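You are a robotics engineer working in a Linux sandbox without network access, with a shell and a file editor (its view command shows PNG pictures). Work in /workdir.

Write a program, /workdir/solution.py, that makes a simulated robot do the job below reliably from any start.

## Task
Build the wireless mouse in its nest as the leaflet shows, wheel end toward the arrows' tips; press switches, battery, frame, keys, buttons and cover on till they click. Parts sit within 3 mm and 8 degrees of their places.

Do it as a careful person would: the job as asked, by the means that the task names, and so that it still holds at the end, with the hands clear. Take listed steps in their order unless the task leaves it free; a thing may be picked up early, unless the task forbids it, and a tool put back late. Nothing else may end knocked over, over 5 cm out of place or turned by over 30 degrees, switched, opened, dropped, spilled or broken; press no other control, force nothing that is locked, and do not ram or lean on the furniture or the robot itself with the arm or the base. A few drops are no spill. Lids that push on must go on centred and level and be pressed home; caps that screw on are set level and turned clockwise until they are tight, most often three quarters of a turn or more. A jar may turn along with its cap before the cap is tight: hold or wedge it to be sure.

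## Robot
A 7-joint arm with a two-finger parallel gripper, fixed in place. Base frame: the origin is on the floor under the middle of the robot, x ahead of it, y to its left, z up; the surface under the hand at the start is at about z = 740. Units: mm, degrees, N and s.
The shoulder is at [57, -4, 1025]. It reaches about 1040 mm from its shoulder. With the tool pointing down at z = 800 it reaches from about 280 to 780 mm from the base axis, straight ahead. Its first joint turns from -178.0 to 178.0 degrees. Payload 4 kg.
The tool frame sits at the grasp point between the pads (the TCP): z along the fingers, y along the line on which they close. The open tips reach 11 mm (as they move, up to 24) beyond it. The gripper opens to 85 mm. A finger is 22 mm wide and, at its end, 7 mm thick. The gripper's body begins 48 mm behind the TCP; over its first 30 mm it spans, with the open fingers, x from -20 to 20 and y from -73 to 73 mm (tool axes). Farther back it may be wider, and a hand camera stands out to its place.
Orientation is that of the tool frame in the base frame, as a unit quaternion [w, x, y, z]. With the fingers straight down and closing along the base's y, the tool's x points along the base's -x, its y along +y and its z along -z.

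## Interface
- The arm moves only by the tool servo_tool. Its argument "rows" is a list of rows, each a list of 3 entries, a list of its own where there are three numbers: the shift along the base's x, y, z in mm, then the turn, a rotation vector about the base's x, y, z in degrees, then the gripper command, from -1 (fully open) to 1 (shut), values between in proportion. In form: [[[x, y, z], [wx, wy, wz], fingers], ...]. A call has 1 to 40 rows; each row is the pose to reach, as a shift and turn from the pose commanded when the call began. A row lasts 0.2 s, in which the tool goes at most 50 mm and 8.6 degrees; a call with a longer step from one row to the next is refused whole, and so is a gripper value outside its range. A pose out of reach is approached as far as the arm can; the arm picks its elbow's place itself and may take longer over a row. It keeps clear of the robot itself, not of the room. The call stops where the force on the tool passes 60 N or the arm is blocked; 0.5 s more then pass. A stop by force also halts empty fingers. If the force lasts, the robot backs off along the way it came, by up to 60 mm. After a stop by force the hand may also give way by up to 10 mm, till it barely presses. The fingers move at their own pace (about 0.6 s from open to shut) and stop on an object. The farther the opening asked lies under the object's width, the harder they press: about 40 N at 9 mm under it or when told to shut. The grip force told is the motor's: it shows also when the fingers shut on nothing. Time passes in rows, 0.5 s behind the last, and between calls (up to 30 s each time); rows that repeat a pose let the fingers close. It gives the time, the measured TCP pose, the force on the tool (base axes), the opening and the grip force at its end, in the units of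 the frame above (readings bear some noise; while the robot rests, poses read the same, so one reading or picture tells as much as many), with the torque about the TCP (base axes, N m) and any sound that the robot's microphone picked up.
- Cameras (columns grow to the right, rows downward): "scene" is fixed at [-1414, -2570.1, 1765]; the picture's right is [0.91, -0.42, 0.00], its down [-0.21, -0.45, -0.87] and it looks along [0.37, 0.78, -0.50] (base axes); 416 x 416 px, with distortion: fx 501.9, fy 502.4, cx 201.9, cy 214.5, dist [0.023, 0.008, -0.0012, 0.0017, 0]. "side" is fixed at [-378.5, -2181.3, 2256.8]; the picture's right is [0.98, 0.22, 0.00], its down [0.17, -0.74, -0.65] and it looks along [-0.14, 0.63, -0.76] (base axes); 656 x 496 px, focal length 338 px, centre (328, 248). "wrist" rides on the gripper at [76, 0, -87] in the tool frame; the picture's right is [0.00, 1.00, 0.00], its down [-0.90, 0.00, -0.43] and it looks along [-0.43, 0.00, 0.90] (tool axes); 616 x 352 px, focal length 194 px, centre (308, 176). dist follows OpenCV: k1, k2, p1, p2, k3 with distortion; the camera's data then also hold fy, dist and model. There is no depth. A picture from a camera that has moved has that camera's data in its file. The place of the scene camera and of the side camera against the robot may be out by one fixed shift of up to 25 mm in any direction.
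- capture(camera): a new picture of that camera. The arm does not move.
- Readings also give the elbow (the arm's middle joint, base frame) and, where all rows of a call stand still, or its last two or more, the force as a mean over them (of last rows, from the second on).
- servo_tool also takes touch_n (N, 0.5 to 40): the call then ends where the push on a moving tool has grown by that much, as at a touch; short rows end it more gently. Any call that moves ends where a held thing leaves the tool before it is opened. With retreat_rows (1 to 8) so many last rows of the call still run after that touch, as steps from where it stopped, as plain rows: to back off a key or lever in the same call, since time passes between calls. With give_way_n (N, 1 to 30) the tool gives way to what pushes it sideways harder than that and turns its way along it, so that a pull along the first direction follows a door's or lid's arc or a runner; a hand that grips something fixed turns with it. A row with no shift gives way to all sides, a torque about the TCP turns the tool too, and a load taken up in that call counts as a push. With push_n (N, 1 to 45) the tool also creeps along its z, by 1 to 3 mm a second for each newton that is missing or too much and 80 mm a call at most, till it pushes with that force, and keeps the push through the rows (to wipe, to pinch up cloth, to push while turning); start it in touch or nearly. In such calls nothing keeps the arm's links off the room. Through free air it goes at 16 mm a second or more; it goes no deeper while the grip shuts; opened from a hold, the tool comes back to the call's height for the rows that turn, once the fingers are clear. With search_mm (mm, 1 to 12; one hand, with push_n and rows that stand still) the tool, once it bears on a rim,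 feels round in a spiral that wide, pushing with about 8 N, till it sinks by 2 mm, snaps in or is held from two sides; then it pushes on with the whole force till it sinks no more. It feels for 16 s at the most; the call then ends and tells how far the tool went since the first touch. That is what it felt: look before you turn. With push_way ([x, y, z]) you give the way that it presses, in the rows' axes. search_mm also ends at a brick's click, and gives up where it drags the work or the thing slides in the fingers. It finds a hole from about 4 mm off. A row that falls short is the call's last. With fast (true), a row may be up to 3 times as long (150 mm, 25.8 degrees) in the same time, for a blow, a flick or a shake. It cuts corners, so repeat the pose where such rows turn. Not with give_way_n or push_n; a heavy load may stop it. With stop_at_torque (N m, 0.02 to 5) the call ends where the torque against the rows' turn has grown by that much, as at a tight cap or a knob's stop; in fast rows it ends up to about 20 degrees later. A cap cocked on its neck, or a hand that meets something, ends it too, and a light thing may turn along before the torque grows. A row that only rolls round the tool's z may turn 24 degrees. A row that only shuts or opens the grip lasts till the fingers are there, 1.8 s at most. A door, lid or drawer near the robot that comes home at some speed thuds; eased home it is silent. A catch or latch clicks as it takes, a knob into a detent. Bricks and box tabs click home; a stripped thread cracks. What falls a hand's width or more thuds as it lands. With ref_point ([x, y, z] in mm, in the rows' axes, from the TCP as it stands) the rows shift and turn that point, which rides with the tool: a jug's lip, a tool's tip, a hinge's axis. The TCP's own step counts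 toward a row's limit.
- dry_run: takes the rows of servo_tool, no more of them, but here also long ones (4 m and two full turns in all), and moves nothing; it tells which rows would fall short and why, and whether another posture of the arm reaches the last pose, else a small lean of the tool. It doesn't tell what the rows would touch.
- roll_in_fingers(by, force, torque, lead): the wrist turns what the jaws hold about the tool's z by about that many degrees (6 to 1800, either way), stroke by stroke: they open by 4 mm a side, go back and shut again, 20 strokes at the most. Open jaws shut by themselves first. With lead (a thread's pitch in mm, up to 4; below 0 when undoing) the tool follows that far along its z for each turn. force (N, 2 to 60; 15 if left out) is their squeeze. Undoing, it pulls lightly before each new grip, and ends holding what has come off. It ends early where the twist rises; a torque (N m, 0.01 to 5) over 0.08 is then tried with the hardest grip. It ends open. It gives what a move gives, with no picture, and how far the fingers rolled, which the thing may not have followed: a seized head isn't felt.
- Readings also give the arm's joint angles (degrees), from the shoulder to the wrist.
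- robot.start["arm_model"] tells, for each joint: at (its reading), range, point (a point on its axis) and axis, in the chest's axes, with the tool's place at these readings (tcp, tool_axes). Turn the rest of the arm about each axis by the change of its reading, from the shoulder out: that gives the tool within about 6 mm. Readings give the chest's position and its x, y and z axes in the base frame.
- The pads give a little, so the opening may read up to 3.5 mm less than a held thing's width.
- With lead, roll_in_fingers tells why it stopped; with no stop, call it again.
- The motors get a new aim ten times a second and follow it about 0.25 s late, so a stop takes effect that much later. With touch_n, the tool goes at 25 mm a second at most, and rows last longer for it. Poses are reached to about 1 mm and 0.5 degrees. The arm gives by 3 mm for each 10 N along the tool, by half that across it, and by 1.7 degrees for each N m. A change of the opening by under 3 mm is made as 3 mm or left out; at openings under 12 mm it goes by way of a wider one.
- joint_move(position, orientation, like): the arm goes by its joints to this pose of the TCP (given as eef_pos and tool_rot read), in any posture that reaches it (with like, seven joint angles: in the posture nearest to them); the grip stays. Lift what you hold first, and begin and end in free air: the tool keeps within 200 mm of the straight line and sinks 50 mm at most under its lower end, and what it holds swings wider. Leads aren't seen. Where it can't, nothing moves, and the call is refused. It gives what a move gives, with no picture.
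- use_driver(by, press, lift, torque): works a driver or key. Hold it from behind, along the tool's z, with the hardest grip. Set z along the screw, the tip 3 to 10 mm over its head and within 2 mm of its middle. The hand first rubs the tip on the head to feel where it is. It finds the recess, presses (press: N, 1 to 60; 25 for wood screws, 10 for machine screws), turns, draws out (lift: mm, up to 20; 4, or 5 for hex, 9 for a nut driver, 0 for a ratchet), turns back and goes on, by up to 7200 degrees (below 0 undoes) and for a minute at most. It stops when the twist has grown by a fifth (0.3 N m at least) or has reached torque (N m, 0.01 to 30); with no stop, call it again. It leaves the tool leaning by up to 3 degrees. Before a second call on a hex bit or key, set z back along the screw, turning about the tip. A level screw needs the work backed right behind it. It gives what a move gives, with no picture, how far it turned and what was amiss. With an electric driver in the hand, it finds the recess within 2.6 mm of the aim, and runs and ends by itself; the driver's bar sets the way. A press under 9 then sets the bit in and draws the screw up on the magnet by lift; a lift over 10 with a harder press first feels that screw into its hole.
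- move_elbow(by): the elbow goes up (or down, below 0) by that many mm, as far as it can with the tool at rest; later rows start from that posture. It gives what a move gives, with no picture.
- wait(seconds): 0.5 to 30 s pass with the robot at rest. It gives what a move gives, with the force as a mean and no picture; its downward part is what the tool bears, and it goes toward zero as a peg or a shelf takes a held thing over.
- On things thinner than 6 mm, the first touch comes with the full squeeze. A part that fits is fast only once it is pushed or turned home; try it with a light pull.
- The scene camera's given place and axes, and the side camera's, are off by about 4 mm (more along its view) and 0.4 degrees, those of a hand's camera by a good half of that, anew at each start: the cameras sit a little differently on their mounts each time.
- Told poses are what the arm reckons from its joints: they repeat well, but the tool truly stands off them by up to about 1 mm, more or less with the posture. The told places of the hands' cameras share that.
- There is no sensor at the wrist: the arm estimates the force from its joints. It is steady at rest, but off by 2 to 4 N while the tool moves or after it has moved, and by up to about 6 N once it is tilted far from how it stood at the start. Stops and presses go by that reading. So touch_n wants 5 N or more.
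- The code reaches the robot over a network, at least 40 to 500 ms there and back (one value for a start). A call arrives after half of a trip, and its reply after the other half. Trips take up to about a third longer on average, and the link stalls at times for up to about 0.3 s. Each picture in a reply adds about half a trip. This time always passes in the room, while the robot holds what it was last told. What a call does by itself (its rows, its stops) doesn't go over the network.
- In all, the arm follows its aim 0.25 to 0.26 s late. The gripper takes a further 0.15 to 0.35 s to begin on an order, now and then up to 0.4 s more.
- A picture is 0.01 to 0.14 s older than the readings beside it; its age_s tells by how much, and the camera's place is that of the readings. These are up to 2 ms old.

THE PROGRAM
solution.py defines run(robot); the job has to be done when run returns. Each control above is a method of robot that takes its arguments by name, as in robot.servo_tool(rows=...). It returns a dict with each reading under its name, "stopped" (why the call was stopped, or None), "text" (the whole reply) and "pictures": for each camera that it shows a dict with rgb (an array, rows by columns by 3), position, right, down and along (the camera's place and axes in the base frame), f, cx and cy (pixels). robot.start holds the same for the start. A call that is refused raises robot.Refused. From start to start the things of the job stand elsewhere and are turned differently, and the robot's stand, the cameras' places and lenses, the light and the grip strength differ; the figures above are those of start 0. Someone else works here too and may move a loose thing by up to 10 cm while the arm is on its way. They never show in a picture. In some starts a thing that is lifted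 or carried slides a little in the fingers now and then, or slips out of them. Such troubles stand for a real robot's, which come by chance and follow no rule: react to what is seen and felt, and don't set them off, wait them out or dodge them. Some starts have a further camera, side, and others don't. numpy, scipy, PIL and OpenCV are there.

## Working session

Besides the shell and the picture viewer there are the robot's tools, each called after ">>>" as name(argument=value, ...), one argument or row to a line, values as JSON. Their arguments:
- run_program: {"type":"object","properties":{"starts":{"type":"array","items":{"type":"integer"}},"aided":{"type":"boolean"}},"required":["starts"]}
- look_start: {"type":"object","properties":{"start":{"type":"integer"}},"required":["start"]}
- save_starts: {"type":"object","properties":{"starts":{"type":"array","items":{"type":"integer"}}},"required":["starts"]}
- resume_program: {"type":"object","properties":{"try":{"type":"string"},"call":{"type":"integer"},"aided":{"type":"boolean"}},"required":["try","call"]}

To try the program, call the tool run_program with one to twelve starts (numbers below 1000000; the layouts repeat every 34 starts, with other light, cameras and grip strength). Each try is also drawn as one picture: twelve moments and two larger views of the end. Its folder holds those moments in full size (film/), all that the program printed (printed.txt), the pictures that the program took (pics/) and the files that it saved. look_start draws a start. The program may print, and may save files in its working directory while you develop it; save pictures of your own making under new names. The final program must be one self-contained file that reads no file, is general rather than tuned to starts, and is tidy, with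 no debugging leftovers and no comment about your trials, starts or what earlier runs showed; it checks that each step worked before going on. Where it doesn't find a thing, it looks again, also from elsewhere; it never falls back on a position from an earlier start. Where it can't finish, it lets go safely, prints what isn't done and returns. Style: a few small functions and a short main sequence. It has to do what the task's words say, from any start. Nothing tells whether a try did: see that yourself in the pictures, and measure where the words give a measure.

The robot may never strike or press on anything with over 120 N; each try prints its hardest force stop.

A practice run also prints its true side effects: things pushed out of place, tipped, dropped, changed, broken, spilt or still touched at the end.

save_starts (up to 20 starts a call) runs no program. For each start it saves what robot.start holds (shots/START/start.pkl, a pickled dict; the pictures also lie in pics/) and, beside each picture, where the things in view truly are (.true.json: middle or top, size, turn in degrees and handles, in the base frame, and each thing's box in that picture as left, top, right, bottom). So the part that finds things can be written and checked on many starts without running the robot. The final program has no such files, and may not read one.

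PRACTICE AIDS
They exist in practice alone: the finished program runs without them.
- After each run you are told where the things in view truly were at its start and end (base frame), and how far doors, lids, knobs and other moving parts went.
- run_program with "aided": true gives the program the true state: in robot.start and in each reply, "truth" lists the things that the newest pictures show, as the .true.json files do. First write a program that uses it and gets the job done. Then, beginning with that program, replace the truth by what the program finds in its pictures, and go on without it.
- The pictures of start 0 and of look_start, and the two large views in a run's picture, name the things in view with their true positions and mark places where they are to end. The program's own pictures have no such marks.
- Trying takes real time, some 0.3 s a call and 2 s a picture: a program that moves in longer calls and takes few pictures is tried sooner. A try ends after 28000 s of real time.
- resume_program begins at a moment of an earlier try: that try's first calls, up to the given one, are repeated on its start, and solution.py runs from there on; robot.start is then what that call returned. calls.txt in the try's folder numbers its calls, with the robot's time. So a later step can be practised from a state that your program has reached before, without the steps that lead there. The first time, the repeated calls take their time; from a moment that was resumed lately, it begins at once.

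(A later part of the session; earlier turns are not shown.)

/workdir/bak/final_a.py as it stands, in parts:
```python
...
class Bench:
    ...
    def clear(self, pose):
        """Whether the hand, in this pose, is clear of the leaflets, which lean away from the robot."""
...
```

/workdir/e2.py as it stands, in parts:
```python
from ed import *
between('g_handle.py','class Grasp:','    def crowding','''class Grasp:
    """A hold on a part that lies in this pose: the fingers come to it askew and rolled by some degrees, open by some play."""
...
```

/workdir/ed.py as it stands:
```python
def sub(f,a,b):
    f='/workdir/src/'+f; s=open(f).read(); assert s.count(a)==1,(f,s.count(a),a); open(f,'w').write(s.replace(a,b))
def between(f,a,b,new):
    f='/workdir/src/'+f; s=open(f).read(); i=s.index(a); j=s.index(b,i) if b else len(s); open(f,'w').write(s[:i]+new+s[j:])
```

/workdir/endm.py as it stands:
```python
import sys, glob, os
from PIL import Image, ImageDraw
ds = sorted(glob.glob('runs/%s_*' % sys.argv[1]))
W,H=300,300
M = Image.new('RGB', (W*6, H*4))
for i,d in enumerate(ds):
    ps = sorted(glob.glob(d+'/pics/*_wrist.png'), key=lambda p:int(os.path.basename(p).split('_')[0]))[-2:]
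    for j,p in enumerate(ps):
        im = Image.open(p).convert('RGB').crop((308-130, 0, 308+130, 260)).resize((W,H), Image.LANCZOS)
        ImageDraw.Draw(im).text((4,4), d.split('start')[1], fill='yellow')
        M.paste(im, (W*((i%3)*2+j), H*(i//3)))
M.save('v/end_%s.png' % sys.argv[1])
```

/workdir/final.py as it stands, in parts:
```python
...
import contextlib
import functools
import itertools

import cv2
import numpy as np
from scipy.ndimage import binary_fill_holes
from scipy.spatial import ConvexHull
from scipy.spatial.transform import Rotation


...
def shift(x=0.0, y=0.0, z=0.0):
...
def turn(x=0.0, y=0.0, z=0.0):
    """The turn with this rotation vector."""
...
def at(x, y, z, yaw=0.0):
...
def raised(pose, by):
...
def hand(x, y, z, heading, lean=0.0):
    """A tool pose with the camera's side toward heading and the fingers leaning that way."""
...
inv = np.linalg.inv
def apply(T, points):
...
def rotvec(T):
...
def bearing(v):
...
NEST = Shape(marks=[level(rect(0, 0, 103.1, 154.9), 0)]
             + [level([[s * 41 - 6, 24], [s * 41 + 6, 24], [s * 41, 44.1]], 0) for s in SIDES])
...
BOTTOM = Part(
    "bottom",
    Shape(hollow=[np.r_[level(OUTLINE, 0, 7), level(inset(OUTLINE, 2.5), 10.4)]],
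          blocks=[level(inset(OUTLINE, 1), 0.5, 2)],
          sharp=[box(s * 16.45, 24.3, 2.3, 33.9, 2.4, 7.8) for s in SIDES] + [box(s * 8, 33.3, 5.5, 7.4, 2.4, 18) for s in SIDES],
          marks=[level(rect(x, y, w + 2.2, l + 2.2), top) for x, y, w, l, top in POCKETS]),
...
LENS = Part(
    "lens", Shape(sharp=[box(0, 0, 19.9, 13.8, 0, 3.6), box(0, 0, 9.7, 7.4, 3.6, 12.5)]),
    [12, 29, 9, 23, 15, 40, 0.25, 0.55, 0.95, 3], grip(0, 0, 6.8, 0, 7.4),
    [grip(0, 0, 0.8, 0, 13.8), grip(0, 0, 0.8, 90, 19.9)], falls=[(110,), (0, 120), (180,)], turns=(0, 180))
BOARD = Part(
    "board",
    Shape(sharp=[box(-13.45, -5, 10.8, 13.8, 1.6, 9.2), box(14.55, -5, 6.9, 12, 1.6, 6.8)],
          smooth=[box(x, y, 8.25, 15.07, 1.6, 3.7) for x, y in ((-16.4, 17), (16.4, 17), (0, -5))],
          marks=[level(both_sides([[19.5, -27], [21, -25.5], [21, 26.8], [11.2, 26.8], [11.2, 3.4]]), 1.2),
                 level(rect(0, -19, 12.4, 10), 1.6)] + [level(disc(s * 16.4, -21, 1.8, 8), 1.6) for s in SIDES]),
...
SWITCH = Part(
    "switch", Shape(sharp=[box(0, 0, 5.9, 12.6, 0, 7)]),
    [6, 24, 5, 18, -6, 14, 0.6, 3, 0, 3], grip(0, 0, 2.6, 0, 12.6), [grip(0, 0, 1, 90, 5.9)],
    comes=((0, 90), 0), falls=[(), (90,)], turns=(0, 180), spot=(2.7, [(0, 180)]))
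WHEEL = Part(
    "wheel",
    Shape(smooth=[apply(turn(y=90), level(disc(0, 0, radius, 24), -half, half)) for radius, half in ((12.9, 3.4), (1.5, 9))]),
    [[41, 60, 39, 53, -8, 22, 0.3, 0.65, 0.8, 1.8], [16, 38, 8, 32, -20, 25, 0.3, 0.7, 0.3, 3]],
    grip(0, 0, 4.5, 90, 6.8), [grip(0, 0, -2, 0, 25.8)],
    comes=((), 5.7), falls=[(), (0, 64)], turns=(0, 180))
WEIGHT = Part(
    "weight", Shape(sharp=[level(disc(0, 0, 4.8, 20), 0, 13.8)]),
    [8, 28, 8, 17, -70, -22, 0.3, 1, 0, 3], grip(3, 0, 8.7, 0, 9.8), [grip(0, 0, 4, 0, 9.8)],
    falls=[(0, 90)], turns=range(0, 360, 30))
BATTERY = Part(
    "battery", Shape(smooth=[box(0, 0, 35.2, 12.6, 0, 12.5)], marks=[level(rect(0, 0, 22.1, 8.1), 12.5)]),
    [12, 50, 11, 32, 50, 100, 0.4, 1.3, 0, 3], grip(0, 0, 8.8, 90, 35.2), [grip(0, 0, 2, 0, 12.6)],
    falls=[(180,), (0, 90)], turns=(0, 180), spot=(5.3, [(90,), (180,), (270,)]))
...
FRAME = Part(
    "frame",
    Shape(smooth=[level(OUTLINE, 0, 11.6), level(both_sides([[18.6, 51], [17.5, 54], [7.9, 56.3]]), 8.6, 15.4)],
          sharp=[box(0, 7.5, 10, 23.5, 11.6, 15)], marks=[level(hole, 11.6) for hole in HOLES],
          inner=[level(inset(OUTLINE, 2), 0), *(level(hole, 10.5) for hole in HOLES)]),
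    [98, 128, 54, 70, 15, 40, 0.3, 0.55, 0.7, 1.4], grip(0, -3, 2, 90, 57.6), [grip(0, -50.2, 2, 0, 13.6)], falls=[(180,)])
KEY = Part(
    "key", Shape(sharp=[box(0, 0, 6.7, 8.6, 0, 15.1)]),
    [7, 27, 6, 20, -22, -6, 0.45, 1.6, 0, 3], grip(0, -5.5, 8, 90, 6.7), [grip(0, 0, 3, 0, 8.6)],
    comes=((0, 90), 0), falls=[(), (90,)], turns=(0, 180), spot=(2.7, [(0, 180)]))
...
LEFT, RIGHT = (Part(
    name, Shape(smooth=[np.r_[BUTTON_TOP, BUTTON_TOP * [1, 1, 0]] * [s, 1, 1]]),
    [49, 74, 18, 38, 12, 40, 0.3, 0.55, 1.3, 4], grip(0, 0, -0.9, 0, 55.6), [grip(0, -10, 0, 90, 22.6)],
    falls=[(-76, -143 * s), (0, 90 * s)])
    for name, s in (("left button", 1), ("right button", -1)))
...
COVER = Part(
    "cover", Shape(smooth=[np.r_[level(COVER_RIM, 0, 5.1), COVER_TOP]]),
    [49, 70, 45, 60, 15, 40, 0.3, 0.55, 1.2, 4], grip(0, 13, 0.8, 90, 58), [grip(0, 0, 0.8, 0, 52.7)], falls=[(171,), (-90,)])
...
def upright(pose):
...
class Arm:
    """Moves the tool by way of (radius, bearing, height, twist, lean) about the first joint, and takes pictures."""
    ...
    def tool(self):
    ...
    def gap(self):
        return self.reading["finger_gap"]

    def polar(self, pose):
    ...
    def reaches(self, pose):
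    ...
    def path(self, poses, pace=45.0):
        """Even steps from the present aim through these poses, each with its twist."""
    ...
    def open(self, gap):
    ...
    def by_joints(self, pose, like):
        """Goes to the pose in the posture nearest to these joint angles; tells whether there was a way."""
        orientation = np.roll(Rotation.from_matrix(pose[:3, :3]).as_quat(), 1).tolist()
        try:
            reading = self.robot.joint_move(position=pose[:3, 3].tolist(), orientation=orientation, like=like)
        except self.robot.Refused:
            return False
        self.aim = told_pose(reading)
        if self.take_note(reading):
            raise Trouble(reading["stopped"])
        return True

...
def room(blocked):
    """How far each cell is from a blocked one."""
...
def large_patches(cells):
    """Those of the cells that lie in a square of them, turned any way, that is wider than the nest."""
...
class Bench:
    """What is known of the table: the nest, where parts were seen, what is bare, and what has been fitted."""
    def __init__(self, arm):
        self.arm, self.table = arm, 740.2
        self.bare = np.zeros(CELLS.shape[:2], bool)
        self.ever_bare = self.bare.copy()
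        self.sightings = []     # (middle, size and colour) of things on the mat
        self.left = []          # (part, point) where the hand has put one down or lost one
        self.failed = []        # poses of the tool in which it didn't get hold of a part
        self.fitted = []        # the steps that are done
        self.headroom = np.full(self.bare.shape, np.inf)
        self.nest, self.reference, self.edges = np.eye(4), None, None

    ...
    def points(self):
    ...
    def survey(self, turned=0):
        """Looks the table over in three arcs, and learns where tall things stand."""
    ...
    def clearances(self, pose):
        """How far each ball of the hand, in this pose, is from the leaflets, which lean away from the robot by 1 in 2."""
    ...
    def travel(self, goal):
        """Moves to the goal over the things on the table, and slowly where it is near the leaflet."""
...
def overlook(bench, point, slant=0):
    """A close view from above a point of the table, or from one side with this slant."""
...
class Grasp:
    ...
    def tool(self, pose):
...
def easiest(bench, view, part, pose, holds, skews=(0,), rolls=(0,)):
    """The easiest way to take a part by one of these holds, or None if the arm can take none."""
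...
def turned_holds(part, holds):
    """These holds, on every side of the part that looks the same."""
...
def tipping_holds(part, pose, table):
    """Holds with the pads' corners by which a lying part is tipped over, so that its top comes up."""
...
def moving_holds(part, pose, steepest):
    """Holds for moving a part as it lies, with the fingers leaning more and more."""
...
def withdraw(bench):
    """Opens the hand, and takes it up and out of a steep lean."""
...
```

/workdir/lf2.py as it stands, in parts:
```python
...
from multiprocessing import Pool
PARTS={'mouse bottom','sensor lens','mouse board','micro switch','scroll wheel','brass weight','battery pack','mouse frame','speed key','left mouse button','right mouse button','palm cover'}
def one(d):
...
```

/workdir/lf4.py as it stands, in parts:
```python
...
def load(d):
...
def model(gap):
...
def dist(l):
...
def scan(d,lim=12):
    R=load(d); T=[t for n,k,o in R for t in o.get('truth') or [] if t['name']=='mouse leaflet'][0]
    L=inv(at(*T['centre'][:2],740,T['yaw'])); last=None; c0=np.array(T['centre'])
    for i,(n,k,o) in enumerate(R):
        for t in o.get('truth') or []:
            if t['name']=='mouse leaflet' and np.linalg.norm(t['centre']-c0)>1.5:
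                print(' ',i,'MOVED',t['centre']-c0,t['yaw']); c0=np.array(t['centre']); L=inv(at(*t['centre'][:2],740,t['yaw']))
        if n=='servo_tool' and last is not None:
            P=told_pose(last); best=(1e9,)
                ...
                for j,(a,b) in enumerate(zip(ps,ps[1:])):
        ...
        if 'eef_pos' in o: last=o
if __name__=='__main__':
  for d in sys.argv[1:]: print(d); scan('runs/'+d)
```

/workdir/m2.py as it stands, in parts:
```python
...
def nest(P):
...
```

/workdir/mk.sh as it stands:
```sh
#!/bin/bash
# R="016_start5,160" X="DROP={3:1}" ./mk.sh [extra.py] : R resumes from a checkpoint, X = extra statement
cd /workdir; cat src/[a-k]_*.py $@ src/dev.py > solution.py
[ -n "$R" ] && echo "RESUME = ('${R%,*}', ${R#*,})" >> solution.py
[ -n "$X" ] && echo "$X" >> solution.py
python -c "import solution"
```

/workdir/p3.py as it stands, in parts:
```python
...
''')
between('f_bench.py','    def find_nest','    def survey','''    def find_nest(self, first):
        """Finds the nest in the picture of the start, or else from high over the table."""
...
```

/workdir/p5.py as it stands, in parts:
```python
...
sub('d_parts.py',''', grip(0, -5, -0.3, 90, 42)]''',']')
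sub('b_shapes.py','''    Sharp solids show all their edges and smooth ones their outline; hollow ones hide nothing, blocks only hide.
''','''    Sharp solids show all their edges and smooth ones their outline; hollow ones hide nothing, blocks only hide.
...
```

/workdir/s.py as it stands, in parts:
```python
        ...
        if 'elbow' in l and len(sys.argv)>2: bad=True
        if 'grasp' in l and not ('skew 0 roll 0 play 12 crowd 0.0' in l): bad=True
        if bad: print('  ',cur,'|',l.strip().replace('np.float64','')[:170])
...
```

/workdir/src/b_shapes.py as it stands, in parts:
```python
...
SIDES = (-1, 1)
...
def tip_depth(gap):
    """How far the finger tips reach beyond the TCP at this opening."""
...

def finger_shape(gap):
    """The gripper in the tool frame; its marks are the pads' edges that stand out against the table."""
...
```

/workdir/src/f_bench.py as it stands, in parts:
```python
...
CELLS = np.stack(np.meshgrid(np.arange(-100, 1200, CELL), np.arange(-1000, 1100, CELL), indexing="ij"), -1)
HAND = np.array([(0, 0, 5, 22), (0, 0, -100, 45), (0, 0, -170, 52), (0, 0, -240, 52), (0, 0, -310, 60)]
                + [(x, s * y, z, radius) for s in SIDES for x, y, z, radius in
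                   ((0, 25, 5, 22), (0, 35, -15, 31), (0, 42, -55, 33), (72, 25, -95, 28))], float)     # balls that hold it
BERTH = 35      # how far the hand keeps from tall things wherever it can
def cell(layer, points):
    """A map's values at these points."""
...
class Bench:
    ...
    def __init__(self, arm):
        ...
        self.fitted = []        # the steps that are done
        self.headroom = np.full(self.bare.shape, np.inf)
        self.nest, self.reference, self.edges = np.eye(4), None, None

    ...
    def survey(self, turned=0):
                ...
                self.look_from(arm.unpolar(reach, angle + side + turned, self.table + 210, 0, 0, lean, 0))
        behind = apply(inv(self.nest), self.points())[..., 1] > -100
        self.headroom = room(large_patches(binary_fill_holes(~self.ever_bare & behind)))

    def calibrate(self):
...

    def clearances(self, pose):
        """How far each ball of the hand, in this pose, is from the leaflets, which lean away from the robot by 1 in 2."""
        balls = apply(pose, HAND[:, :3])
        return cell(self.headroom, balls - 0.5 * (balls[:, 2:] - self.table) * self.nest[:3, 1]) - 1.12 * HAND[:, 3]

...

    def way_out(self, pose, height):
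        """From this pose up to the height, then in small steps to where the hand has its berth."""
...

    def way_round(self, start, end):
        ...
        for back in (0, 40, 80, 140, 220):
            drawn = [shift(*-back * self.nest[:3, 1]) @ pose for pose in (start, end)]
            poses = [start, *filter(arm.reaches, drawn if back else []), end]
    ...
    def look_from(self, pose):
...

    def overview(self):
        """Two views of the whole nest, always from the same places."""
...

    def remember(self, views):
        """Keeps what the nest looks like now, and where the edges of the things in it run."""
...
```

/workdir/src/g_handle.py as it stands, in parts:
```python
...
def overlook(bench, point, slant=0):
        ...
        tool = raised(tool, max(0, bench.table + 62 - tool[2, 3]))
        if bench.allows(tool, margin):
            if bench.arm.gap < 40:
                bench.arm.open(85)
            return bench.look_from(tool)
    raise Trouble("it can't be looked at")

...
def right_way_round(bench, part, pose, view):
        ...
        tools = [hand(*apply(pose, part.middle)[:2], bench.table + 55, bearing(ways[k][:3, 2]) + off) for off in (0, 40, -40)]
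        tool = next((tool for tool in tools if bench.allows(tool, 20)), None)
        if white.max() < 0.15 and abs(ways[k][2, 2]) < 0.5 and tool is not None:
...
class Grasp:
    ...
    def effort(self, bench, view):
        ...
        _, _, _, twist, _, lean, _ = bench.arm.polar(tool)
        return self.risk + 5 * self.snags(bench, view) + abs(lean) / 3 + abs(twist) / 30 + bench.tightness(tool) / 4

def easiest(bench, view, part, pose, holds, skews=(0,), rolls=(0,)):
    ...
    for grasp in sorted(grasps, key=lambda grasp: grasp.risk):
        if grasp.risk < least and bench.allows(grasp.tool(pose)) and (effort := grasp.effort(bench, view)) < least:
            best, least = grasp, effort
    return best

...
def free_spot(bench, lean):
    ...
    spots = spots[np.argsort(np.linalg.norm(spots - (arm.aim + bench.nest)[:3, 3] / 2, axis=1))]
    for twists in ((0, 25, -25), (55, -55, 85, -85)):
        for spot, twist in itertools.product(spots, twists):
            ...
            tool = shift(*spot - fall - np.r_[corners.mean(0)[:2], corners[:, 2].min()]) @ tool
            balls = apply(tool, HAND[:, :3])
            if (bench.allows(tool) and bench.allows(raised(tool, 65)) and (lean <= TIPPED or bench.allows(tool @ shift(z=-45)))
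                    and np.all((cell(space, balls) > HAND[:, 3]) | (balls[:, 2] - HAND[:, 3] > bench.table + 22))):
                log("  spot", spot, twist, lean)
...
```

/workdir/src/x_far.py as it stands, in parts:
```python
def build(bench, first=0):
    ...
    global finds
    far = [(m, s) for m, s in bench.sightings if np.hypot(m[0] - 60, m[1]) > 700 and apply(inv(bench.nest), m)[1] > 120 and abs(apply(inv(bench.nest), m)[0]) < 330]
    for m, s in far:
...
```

```bash
cd /workdir && cat > lf5.py <<'E'
import glob, sys, pickle, numpy as np
from multiprocessing import Pool
import final as F
from final import *
from lf4 import load, model, dist
RUNS='043_start68 043_start69 042_start36 043_start71 043_start72 043_start73 043_start74 043_start75 039_start8 039_start9 043_start78 043_start79 039_start12 043_start81 043_start82 043_start83 034_start16 036_start17 042_start52 034_start19 034_start20 036_start21 036_start22 036_start23 036_start24 036_start25 042_start26 039_start27 039_start28 039_start29 039_start30 039_start31 039_start32 039_start33'.split()
NM={'mouse bottom':BOTTOM,'sensor lens':LENS,'mouse board':BOARD,'micro switch':SWITCH,'scroll wheel':WHEEL,'brass weight':WEIGHT,'battery pack':BATTERY,'mouse frame':FRAME,'speed key':KEY,'left mouse button':LEFT,'right mouse button':RIGHT,'palm cover':COVER}
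M85=np.vstack(list(model(85).values())+list(model(40).values())[:2])
class V:
    others=None
    def read(s,l,p): return np.zeros(len(p))
def setup(d):
    R=load('runs/'+d)
    class Rb: start=R[0][2]
    ck=min(glob.glob('runs/%s/ck_*.pkl'%d),key=lambda p:int(p.split('_')[-1][:-4])); n=int(ck.split('_')[-1][:-4])
    k,a,b=pickle.load(open(ck,'rb'))
    arm=Arm(Rb); bench=Bench(arm)
    for key in ('nest','table','bare','ever_bare'): setattr(bench,key,b[key])
    behind = apply(inv(bench.nest), bench.points())[..., 1] > -100
    bench.headroom = room(large_patches(binary_fill_holes(~bench.ever_bare & behind)))
    bench.edges=apply(bench.nest,NEST.corners)
    T=[]
    for _,_,o in R[:n]:
        for t in o.get('truth') or []:
            if not any(t['name']==u['name'] and np.linalg.norm(np.subtract(t['centre'],u['centre']))<5 for u in T): T.append(t)
    lf=[t for t in T if t['name']=='mouse leaflet'][0]; L=inv(at(*lf['centre'][:2],740,lf['yaw']))
    arm.reading=dict(arm.reading); arm.reading['joint angles']=[0]*7
    log=[]
    def go(*poses,pace=45):
        steps=arm.path(poses,min(pace,12))
        log.append((min(dist(apply(L@p,M85)).min() for p,_ in steps),pace)); arm.aim,arm.twist=steps[-1]
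    arm.go=go; bench.look=lambda:V(); arm.open=lambda g:None; arm.swing=lambda p:go(p)
    return arm,bench,T,L,log
def trial(arm,bench,L,log,part,pose):
    over=bench.nest@hand(-44,-55,56,0); arm.aim=over; arm.twist=arm.polar(over)[3]; log.clear(); c=apply(pose,part.middle)
    try:
        overlook(bench,c); overlook(bench,c,0.55)
        g=easiest(bench,V(),part,pose,turned_holds(part,[part.hold]) if upright(pose) else tipping_holds(part,pose,bench.table))
        kind='direct'
        if not g: g=easiest(bench,V(),part,pose,moving_holds(part,pose,60),range(-24,25,6),(-5,-3,0,3,5)); kind='fetch'
        if not g: return 'NO GRASP',None
        t=g.tool(pose); bench.travel(raised(t,26)); arm.go(t,pace=3); arm.go(raised(t,22),pace=8)
        arm.reading['finger_gap']=85; withdraw(bench); bench.travel(over)
        return '%s skew %d roll %d lean %.0f tw %.0f model %.0f'%(kind,g.skew,g.roll,arm.polar(t)[5],arm.polar(t)[3],bench.clearances(t).min()),(min(v for v,p in log),min([v for v,p in log if p>12]))
    except Trouble as t: return 'TROUBLE %s'%t,None
def one(d):
    arm,bench,T,L,log=setup(d); out=[]
    over=bench.nest@hand(-44,-55,56,0); arm.aim=over
    for turned in (0,6,-6):
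        h=bench.headroom
        try: bench.survey(turned)
        except Trouble as t: out.append('  survey %d TROUBLE %s'%(turned,t))
    out.append('%s(%d) survey %.0f'%(d,int(d.split('start')[1])%34,min(v for v,p in log)))
    for t in T:
        if t['name'] not in NM: continue
        part=NM[t['name']]
        pose=at(*t['centre'][:2],bench.table,t['yaw'])@part.rests[0]
        s,v=trial(arm,bench,L,log,part,pose)
        if v is None or v[0]<22 or v[1]<30 or 'skew 0 roll 0' not in s: out.append('  %s %s %s %s'%(part.name,np.round(apply(L,t['centre'])[:2]),s,np.round(v) if v else ''))
    return '\n'.join(out)
if __name__=='__main__': print('\n'.join(Pool(4).map(one,RUNS)))
E
time OMP_NUM_THREADS=1 python lf5.py
```

```text
043_start68(0) survey 142
  left button [ 252. -153.] direct skew 0 roll 0 lean 0 tw -26 model 29 [18. 29.]
  weight [ 163. -157.] direct skew 0 roll 0 lean 0 tw -37 model 30 [21. 33.]
  switch [ -60. -162.] direct skew 0 roll 0 lean -0 tw -23 model 21 [11. 23.]
  wheel [-315. -107.] fetch skew 0 roll 3 lean -0 tw 47 model 67 [32. 32.]
  key [253. -40.] fetch skew 0 roll -5 lean -30 tw -101 model 8 [10. 28.]
043_start69(1) survey 181
042_start36(2) survey 181
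  key [  13. -137.] fetch skew 0 roll 0 lean 10 tw 18 model 22 [19. 31.]
043_start71(3) survey 139
  left button [270.  -5.] fetch skew 24 roll 0 lean 60 tw 38 model 8 [11. 30.]
043_start72(4) survey 200
  lens [-315. -252.] fetch skew 0 roll 3 lean -0 tw 35 model 154 [122. 122.]
043_start73(5) survey 143
043_start74(6) survey 200
043_start75(7) survey 189
  switch [ -13. -162.] direct skew 0 roll 0 lean -0 tw 100 model 21 [18. 30.]
  lens [-275. -129.] fetch skew 0 roll 0 lean 20 tw 10 model 22 [22. 30.]
039_start8(8) survey 217
039_start9(9) survey 186
  weight [-162. -156.] direct skew 0 roll 0 lean 0 tw 42 model 29 [19. 31.]
043_start78(10) survey 180
  switch [-102. -164.] direct skew 0 roll 0 lean -0 tw 16 model 17 [14. 31.]
043_start79(11) survey 145
  switch [-291.  -60.] fetch skew 0 roll 3 lean 0 tw 73 model 51 [20. 20.]
039_start12(12) survey 177
043_start81(13) survey 166
  weight [ -55. -127.] direct skew 0 roll 0 lean 0 tw -177 model 26 [24. 25.]
  switch [-358.  -58.] fetch skew 0 roll 3 lean 20 tw 8 model 75 [37. 37.]
043_start82(14) survey 191
  key [-114. -136.] fetch skew 0 roll 0 lean -0 tw -147 model 17 [15. 27.]
  battery [ -64. -145.] direct skew 0 roll 0 lean -0 tw -32 model 13 [ 7. 27.]
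043_start83(15) survey 113
  key [320. -72.] fetch skew 0 roll 0 lean 0 tw -25 model 51 [23. 23.]
  switch [ -49. -150.] direct skew 0 roll 0 lean 0 tw 19 model 6 [ 1. 30.]
  switch [ -93. -136.] fetch skew 0 roll 0 lean -0 tw 128 model 13 [15. 35.]
034_start16(16) survey 133
  key [ 196. -142.] fetch skew 0 roll 0 lean 0 tw -22 model 14 [ 6. 27.]
  weight [309. -68.] fetch skew 0 roll -3 lean 10 tw -16 model 33 [15. 15.]
036_start17(17) survey 144
  lens [-262. -121.] direct skew 0 roll 0 lean -0 tw 84 model 26 [27. 27.]
  key [ -26. -170.] direct skew 0 roll 0 lean -12 tw -64 model 24 [22. 34.]
042_start52(18) survey 201
  key [  35. -133.] fetch skew 0 roll 0 lean 30 tw 33 model 21 [17. 33.]
034_start19(19) survey 134
034_start20(20) survey 198
036_start21(21) survey 146
  left button [ 275. -121.] fetch skew 0 roll 0 lean 10 tw -8 model 13 [15. 30.]
  switch [-304.  -96.] direct skew 0 roll 0 lean -0 tw -59 model 11 [ 5. 29.]
036_start22(22) survey 198
  battery [ 105. -148.] fetch skew 0 roll 0 lean 10 tw -28 model 21 [21. 33.]
  key [ 204. -146.] direct skew 0 roll 0 lean -12 tw 138 model 19 [13. 29.]
036_start23(23) survey 166
  bottom [-319. -110.] fetch skew 0 roll 0 lean 20 tw 27 model 17 [ 9. 19.]
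  lens [ -90. -152.] direct skew 0 roll 0 lean 0 tw -87 model 14 [11. 32.]
036_start24(24) survey 196
  key [-122. -126.] fetch skew 0 roll -3 lean 20 tw -31 model 6 [ 7. 36.]
036_start25(25) survey 190
  lens [-165. -144.] fetch skew 0 roll 0 lean 10 tw -31 model 24 [21. 33.]
  switch [-252.  -65.] fetch skew -6 roll 0 lean 60 tw -53 model 10 [14. 33.]
042_start26(26) survey 208
039_start27(27) survey 189
  bottom [-350.  -97.] fetch skew 0 roll 0 lean 10 tw 29 model 71 [23. 27.]
039_start28(28) survey 147
  lens [-306.  -69.] fetch skew 0 roll 0 lean 30 tw -2 model 18 [15. 33.]
039_start29(29) survey 155
039_start30(30) survey 186
039_start31(31) survey 185
  lens [-278.  -90.] fetch skew 0 roll 0 lean 20 tw 26 model 9 [ 1. 22.]
039_start32(32) survey 173
  key [310. -90.] fetch skew 0 roll 0 lean 30 tw -34 model 21 [18. 31.]
039_start33(33) survey 169
  battery [ 194. -122.] fetch skew 0 roll 0 lean 20 tw 36 model 19 [15. 31.]
  weight [  14. -158.] direct skew 0 roll 0 lean -0 tw -15 model 21 [16. 30.]
  switch [  79. -154.] direct skew 0 roll 0 lean -0 tw -101 model 17 [19. 37.]
real	0m57.134s
user	1m44.306s
sys	0m3.528s
```

```bash
cd /workdir && cat > lf6.py <<'E'
from lf5 import *
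def one(d):
    arm,bench,T,L,log=setup(d); Li=inv(L)
    f=cell(bench.headroom,apply(Li,[(x,-96.5-20,0) for x in range(-200,201,10)]))-20
    l=cell(bench.headroom,apply(Li,[(-230,y,0) for y in range(-90,40,10)]))-20
    r=cell(bench.headroom,apply(Li,[(230,y,0) for y in range(-90,40,10)]))-20
    c=cell(bench.headroom,apply(Li,[(-224,-110.5,0),(224,-110.5,0)]))-20
    return '%s front %.0f %.0f left %.0f %.0f right %.0f %.0f corners %s yaw %.0f'%(d,f.mean(),f.max(),l.mean(),l.max(),r.mean(),r.max(),c.round(),rotvec(L@bench.nest)[2])
print('\n'.join(Pool(4).map(one,RUNS)))
E
OMP_NUM_THREADS=1 python lf6.py
```

```text
043_start68 front 8 12 left -1 2 right 4 6 corners [10. 14.] yaw -3
043_start69 front 5 8 left 6 8 right -2 5 corners [11.  6.] yaw -3
042_start36 front 5 8 left -1 2 right -1 3 corners [ 8. 12.] yaw -2
043_start71 front 2 6 left -3 2 right 1 3 corners [8. 8.] yaw 2
043_start72 front 3 6 left -2 3 right -1 3 corners [12.  8.] yaw -0
043_start73 front 10 16 left 3 10 right 5 10 corners [17. 18.] yaw 5
043_start74 front 5 8 left -3 5 right -3 4 corners [8. 8.] yaw 2
043_start75 front 2 6 left -1 2 right -3 -0 corners [4. 6.] yaw 4
039_start8 front 3 6 left -11 2 right -9 -2 corners [8. 5.] yaw 4
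039_start9 front 10 12 left 3 10 right 0 3 corners [14. 11.] yaw -1
043_start78 front 6 8 left 1 5 right -5 4 corners [9. 6.] yaw -2
043_start79 front 8 12 left 1 4 right -1 3 corners [12.  9.] yaw -2
039_start12 front 1 6 left -4 -0 right -5 2 corners [1. 9.] yaw 4
043_start81 front 3 8 left 1 6 right -1 6 corners [9. 8.] yaw -3
043_start82 front 5 8 left 3 8 right -8 8 corners [11.  8.] yaw -5
043_start83 front 4 5 left 1 5 right 0 4 corners [6. 8.] yaw 3
034_start16 front 4 8 left -3 -0 right 2 3 corners [8. 8.] yaw 6
036_start17 front 1 4 left -2 1 right -5 4 corners [3. 6.] yaw -8
042_start52 front 3 6 left -5 2 right -13 -0 corners [8. 8.] yaw 2
034_start19 front 3 6 left 2 3 right 0 6 corners [9. 8.] yaw -4
034_start20 front 2 8 left -1 0 right -6 4 corners [6. 9.] yaw 3
036_start21 front 4 8 left 5 8 right 1 4 corners [12.  9.] yaw -3
036_start22 front 3 6 left -2 2 right -0 9 corners [ 4. 12.] yaw -1
036_start23 front 4 8 left 2 6 right -1 -0 corners [8. 8.] yaw -3
036_start24 front -1 6 left -2 -0 right -10 2 corners [4. 5.] yaw -6
036_start25 front 2 6 left 0 2 right -7 -0 corners [8. 5.] yaw 0
042_start26 front -0 3 left -19 -6 right 5 10 corners [ 0. 13.] yaw 13
039_start27 front 2 6 left -2 -0 right -12 6 corners [1. 9.] yaw -8
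039_start28 front 0 6 left 2 6 right 0 2 corners [8. 4.] yaw 4
039_start29 front 4 8 left 2 6 right -4 -0 corners [8. 5.] yaw -2
039_start30 front 4 8 left -2 2 right 4 6 corners [ 5. 14.] yaw 5
039_start31 front 0 6 left 4 8 right -8 -0 corners [8. 1.] yaw -4
039_start32 front 4 4 left 0 0 right -5 0 corners [2. 2.] yaw -0
039_start33 front 2 4 left 3 6 right -9 4 corners [6. 8.] yaw 1
```

```bash
cd /workdir && python - <<'E'
from ed import *
sub('f_bench.py', '''        behind = apply(inv(self.nest), self.points())[..., 1] > -100
        self.headroom = room(large_patches(binary_fill_holes(~self.ever_bare & behind)))
''', '''        self.find_leaflets()

    def find_leaflets(self):
        """Takes large patches of the map that were never seen bare for leaflets; finds which way the nest's own one leans."""
        behind = apply(inv(self.nest), self.points())[..., 1] > -100
        self.headroom = room(large_patches(binary_fill_holes(~self.ever_bare & behind)))
        left, right = cell(self.headroom, apply(self.nest, [(-120, 60, 0), (120, 60, 0)]))
        self.away = apply(turn(z=np.clip(bearing([240, right - left]), -15, 15)), self.nest[:3, 1])
''')
sub('f_bench.py', '''        self.headroom = np.full(self.bare.shape, np.inf)
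''', '''        self.headroom, self.away = np.full(self.bare.shape, np.inf), np.zeros(3)
''')
sub('f_bench.py', "balls - 0.5 * (balls[:, 2:] - self.table) * self.nest[:3, 1])", "balls - 0.5 * (balls[:, 2:] - self.table - 14) * self.away)")
sub('f_bench.py', "shift(*-back * self.nest[:3, 1])", "shift(*-back * self.away)")
s=open('lf5.py').read()
s=s.replace('''    behind = apply(inv(bench.nest), bench.points())[..., 1] > -100
    bench.headroom = room(large_patches(binary_fill_holes(~bench.ever_bare & behind)))
''','    bench.find_leaflets()\n').replace("survey %.0f'%(d,int(d.split('start')[1])%34,min(v for v,p in log))","survey %.0f away %.0f'%(d,int(d.split('start')[1])%34,min(v for v,p in log),bearing(L[:3,:3]@bench.away)-90)").replace("v[0]<22 or v[1]<30","v[0]<16 or v[1]<25")
open('lf5.py','w').write(s)
E
python fin.py; time OMP_NUM_THREADS=1 python lf5.py | tr '\n' '|' | sed 's/|  /\n     /g; s/|/ ; /g'
```

```text
1472 lines
043_start68(0) survey 142 away 1
     weight [ 163. -157.] direct skew 0 roll 0 lean 0 tw -7 model 17 [14. 32.]
     switch [ -60. -162.] direct skew 0 roll 0 lean -0 tw -23 model 13 [11. 33.]
     wheel [-315. -107.] fetch skew 0 roll 3 lean -0 tw 47 model 62 [32. 32.]
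     key [253. -40.] fetch skew 0 roll -5 lean -30 tw -101 model 7 [10. 30.] ; 043_start69(1) survey 181 away -0 ; 042_start36(2) survey 181 away 1 ; 043_start71(3) survey 139 away 0
     left button [270.  -5.] fetch skew 24 roll 0 lean 60 tw 38 model 8 [11. 30.] ; 043_start72(4) survey 200 away -1
     lens [-315. -252.] fetch skew 0 roll 3 lean -0 tw 35 model 149 [122. 122.] ; 043_start73(5) survey 143 away -0 ; 043_start74(6) survey 200 away -0 ; 043_start75(7) survey 189 away 1 ; 039_start8(8) survey 217 away 0 ; 039_start9(9) survey 186 away -0 ; 043_start78(10) survey 180 away -0
     switch [-102. -164.] direct skew 0 roll 0 lean -0 tw 16 model 9 [14. 37.] ; 043_start79(11) survey 145 away 1
     switch [-291.  -60.] fetch skew 0 roll 3 lean 0 tw 73 model 45 [32. 36.] ; 039_start12(12) survey 177 away 1 ; 043_start81(13) survey 166 away -0
     switch [-358.  -58.] fetch skew 0 roll 3 lean 20 tw 8 model 71 [37. 37.] ; 043_start82(14) survey 191 away -0
     key [-114. -136.] fetch skew 0 roll 0 lean -0 tw -147 model 9 [15. 33.] ; 043_start83(15) survey 113 away 1
     switch [ -49. -150.] fetch skew 0 roll 0 lean 0 tw 19 model 9 [13. 36.]
     switch [ -93. -136.] fetch skew 0 roll 0 lean -0 tw 128 model 9 [15. 39.] ; 034_start16(16) survey 133 away 3
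     weight [309. -68.] fetch skew 0 roll -3 lean 10 tw -16 model 29 [26. 27.] ; 036_start17(17) survey 144 away -0 ; 042_start52(18) survey 201 away 0 ; 034_start19(19) survey 134 away -0 ; 034_start20(20) survey 198 away -0 ; 036_start21(21) survey 146 away -0
     left button [ 275. -121.] fetch skew 0 roll 0 lean 10 tw -8 model 11 [15. 35.] ; 036_start22(22) survey 198 away -0
     key [ 204. -146.] direct skew 0 roll 0 lean -12 tw 138 model 10 [13. 35.] ; 036_start23(23) survey 166 away -0
     bottom [-319. -110.] fetch skew 0 roll 0 lean 20 tw 27 model 13 [ 9. 24.]
     lens [ -90. -152.] direct skew 0 roll 0 lean 0 tw -87 model 6 [11. 38.] ; 036_start24(24) survey 196 away 1
     key [-122. -126.] fetch skew 6 roll 0 lean 60 tw -25 model 7 [17. 47.] ; 036_start25(25) survey 190 away 1
     switch [-252.  -65.] fetch skew -6 roll 0 lean 60 tw -53 model 7 [13. 39.] ; 042_start26(26) survey 208 away 1 ; 039_start27(27) survey 189 away -1 ; 039_start28(28) survey 147 away 0
     lens [-306.  -69.] fetch skew 0 roll 0 lean 30 tw -2 model 16 [15. 34.] ; 039_start29(29) survey 155 away 1 ; 039_start30(30) survey 186 away 0 ; 039_start31(31) survey 185 away -0 ; 039_start32(32) survey 173 away -0 ; 039_start33(33) survey 169 away -1
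     battery [ 194. -122.] fetch skew 0 roll 0 lean 20 tw 36 model 11 [15. 38.] ; 
real	1m11.536s
user	2m13.684s
sys	0m2.384s
```

```bash
cd /workdir && cp -r src bak/src_049 && python - <<'E'
from ed import *
between('f_bench.py', "HAND = np.array(", "BERTH = ", '')
sub('b_shapes.py', '''def finger_shape(gap):''', '''def hand_balls(gap):
    """The middles, in the tool frame, and the radii of balls that hold the hand with its camera and the wrist."""
    tip, half = tip_depth(gap), gap / 2
    pairs = [(0, half + 5, tip - 10, 15.5), (0, half + 12, tip - 32, 17), (0, half + 16, tip - 52, 21), (0, 42, -70, 33),
             (72, 25, -95, 28)]
    balls = np.array([(x, s * y, z, radius) for s in SIDES for x, y, z, radius in pairs]
                     + [(0, 0, -back, radius) for back, radius in ((30, 20), (100, 45), (170, 52), (240, 52), (310, 60))])
    return balls[:, :3], balls[:, 3]


def finger_shape(gap):''')
between('f_bench.py', "    def clearances(self, pose):", "    def way_out", '''    def clearances(self, pose, gap=None):
        """How far the hand's balls and the held part are from the leaflets, which lean away by 1 in 2, in this pose."""
        arm = self.arm
        balls, radii = hand_balls(arm.gap if gap is None else gap)
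        if arm.part:
            balls, radii = np.r_[balls, [apply(arm.held, arm.part.middle)]], np.r_[radii, arm.part.size.max() / 2]
        balls = apply(pose, balls)
        return cell(self.headroom, balls - 0.5 * (balls[:, 2:] - self.table - 14) * self.away) - 1.12 * radii

    def tightness(self, pose, gap=None):
        """How much the hand, in this pose, lacks of its berth."""
        return np.linalg.norm(np.maximum(BERTH - self.clearances(pose, gap), 0))

    def allows(self, pose, gap=85, margin=6):
        """Whether the hand, open so wide, can come down to this pose."""
        return all(self.arm.reaches(p) and self.clearances(p, gap).min() > margin for p in (pose, raised(pose, 40)))

''')
between('f_bench.py', "    def overview(self):", "    def remember", '''    def wide_look_from(self, pose):
        """A view with the fingers out of the way; they open only where there is room for it."""
        if self.arm.gap < 80:
            if self.tightness(self.arm.aim, 85):
                self.travel(pose)
            self.arm.open(85)
        return self.look_from(pose)

    def overview(self):
        """Two views of the whole nest, always from the same places."""
        return [self.wide_look_from(self.nest @ hand(-44, y, 56, 0)) for y in (-55, 20)]

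''')
sub('g_handle.py', '''        if bench.allows(tool, margin):
            if bench.arm.gap < 40:
                bench.arm.open(85)
            return bench.look_from(tool)
''', '''        if bench.allows(tool, margin=margin):
            return bench.wide_look_from(tool)
''')
sub('g_handle.py', "bench.allows(tool, 20)", "bench.allows(tool, margin=20)")
sub('g_handle.py', "bench.tightness(tool) / 4", "bench.tightness(tool, self.gap) / 4")
sub('g_handle.py', '''        if grasp.risk < least and bench.allows(grasp.tool(pose)) and (effort := grasp.effort(bench, view)) < least:
            best, least = grasp, effort
''', '''        if grasp.risk < least and bench.allows(grasp.tool(pose), min(85, grasp.gap + 8)):
            if (effort := grasp.effort(bench, view)) < least:
                best, least = grasp, effort
''')
sub('g_handle.py', '''    for twists in ((0, 25, -25), (55, -55, 85, -85)):''', '''    middles, radii = hand_balls(min(85, arm.gap + 40))
    for twists in ((0, 25, -25), (55, -55, 85, -85)):''')
sub('g_handle.py', "balls = apply(tool, HAND[:, :3])", "balls = apply(tool, middles)")
sub('g_handle.py', "(cell(space, balls) > HAND[:, 3]) | (balls[:, 2] - HAND[:, 3] > bench.table + 22)", "(cell(space, balls) > radii) | (balls[:, 2] - radii > bench.table + 22)")

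s=open('lf5.py').read()
s=s.replace("M85=np.vstack(list(model(85).values())+list(model(40).values())[:2])", '''import functools
def seg(a,b,w,r):
    return np.array([(x,s*(a[0]+(b[0]-a[0])*f+r*np.cos(t)),a[1]+(b[1]-a[1])*f+r*np.sin(t)) for x in (-w,0,w) for s in SIDES for f in np.linspace(0,1,8) for t in np.arange(0,6.3,1.05)])
@functools.cache
def MM(gap):
    t,h=tip_depth(gap),gap/2; m=model(gap); q=0.8*(1-gap/85); c,s=np.cos(q),np.sin(q)
    kn=(30.6+31.5*c+3.8*s,-83.4+31.5*s-3.8*c); jt=(h+25.7,t-50.6)
    ring=lambda r,zs:np.array([(r*np.cos(a),r*np.sin(a),z) for a in np.arange(0,6.3,.3) for z in zs])
    return np.vstack([m['finger'],seg((h+9,t-12),jt,9,6),seg(jt,kn,13.5,6.5),seg((12,-77),(h+8,t-45),19.5,6),ring(40,range(-150,-77,8)),ring(46,range(-340,-150,12)),m['cam']])''')
s=s.replace("apply(L@p,M85)","apply(L@p,MM(round(arm.gap)))").replace("arm.open=lambda g:None","arm.open=lambda g:(arm.reading.__setitem__('finger_gap',g),go(arm.aim,pace=1))")
s=s.replace("t=g.tool(pose); bench.travel","t=g.tool(pose); arm.open(g.gap); bench.travel").replace("arm.reading['finger_gap']=85; withdraw(bench); bench.travel(over)","withdraw(bench); bench.overview()")
s=s.replace("'%s skew %d roll %d lean %.0f tw %.0f model %.0f'%(kind,","'%s w %.0f skew %d roll %d lean %.0f tw %.0f model %.0f'%(kind,g.hold[1],").replace("bench.clearances(t).min()","bench.clearances(t,g.gap).min()")
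open('lf5.py','w').write(s)
E
python fin.py; time OMP_NUM_THREADS=1 python lf5.py | tr '\n' '|' | sed 's/|  /\n     /g; s/|/ ; /g; s/_start[0-9]*//g; s/ away -*[01]//g'
```

```text
1490 lines
043(0) survey 144
     switch [ -60. -162.] direct w 13 skew 0 roll 0 lean -0 tw -23 model 13 [11. 23.]
     wheel [-315. -107.] fetch w 7 skew 0 roll 3 lean -0 tw 47 model 64 [32. 32.]
     key [253. -40.] fetch w 9 skew 0 roll -5 lean -10 tw -101 model 17 [15. 32.] ; 043(1) survey 186 ; 042(2) survey 181 ; 043(3) survey 139
     left button [270.  -5.] fetch w 56 skew 24 roll 0 lean 60 tw 38 model 9 [12. 33.] ; 043(4) survey 206
     lens [-315. -252.] fetch w 7 skew 0 roll 3 lean -0 tw 35 model 162 [122. 122.] ; 043(5) survey 150 ; 043(6) survey 208 ; 043(7) survey 194 ; 039(8) survey 217 ; 039(9) survey 191 ; 043(10) survey 187
     switch [-102. -164.] direct w 13 skew 0 roll 0 lean -0 tw 16 model 9 [14. 37.] ; 043(11) survey 153
     switch [-291.  -60.] fetch w 7 skew 0 roll 3 lean 0 tw 73 model 45 [32. 32.] ; 039(12) survey 177 ; 043(13) survey 167
     switch [-358.  -58.] fetch w 7 skew 0 roll 3 lean 20 tw 8 model 70 [37. 37.] ; 043(14) survey 197 ; 043(15) survey 120 ; 034(16) survey 136 away 3
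     weight [309. -68.] fetch w 10 skew 0 roll -3 lean 10 tw -16 model 33 [32. 35.] ; 036(17) survey 151 ; 042(18) survey 201 ; 034(19) survey 134 ; 034(20) survey 205 ; 036(21) survey 154 ; 036(22) survey 199 ; 036(23) survey 166 ; 036(24) survey 199 ; 036(25) survey 196
     lens [-165. -144.] fetch w 7 skew 0 roll 3 lean 0 tw 59 model 22 [30. 42.]
     switch [-252.  -65.] fetch w 7 skew 0 roll 0 lean 30 tw -46 model 13 [13. 32.] ; 042(26) survey 215 ; 039(27) survey 196 ; 039(28) survey 151 ; 039(29) survey 161 ; 039(30) survey 194 ; 039(31) survey 193 ; 039(32) survey 180 ; 039(33) survey 177 ; 
real	0m46.760s
user	1m27.427s
sys	0m2.738s
```

```bash
cd /workdir && sed -i 's/> 700 and apply(inv(bench.nest), m)\[1\] > 120 and abs(apply(inv(bench.nest), m)\[0\]) < 330\]/> 560 and cell(bench.headroom, m) < 75]/' src/x_far.py && head -5 src/x_far.py && ./mk.sh src/x_far.py
```

```text
def build(bench, first=0):
    prepare(bench); checkpoint(bench, 0)
    global finds
    far = [(m, s) for m, s in bench.sightings if np.hypot(m[0] - 60, m[1]) > 560 and cell(bench.headroom, m) < 75]
    for m, s in far:
```

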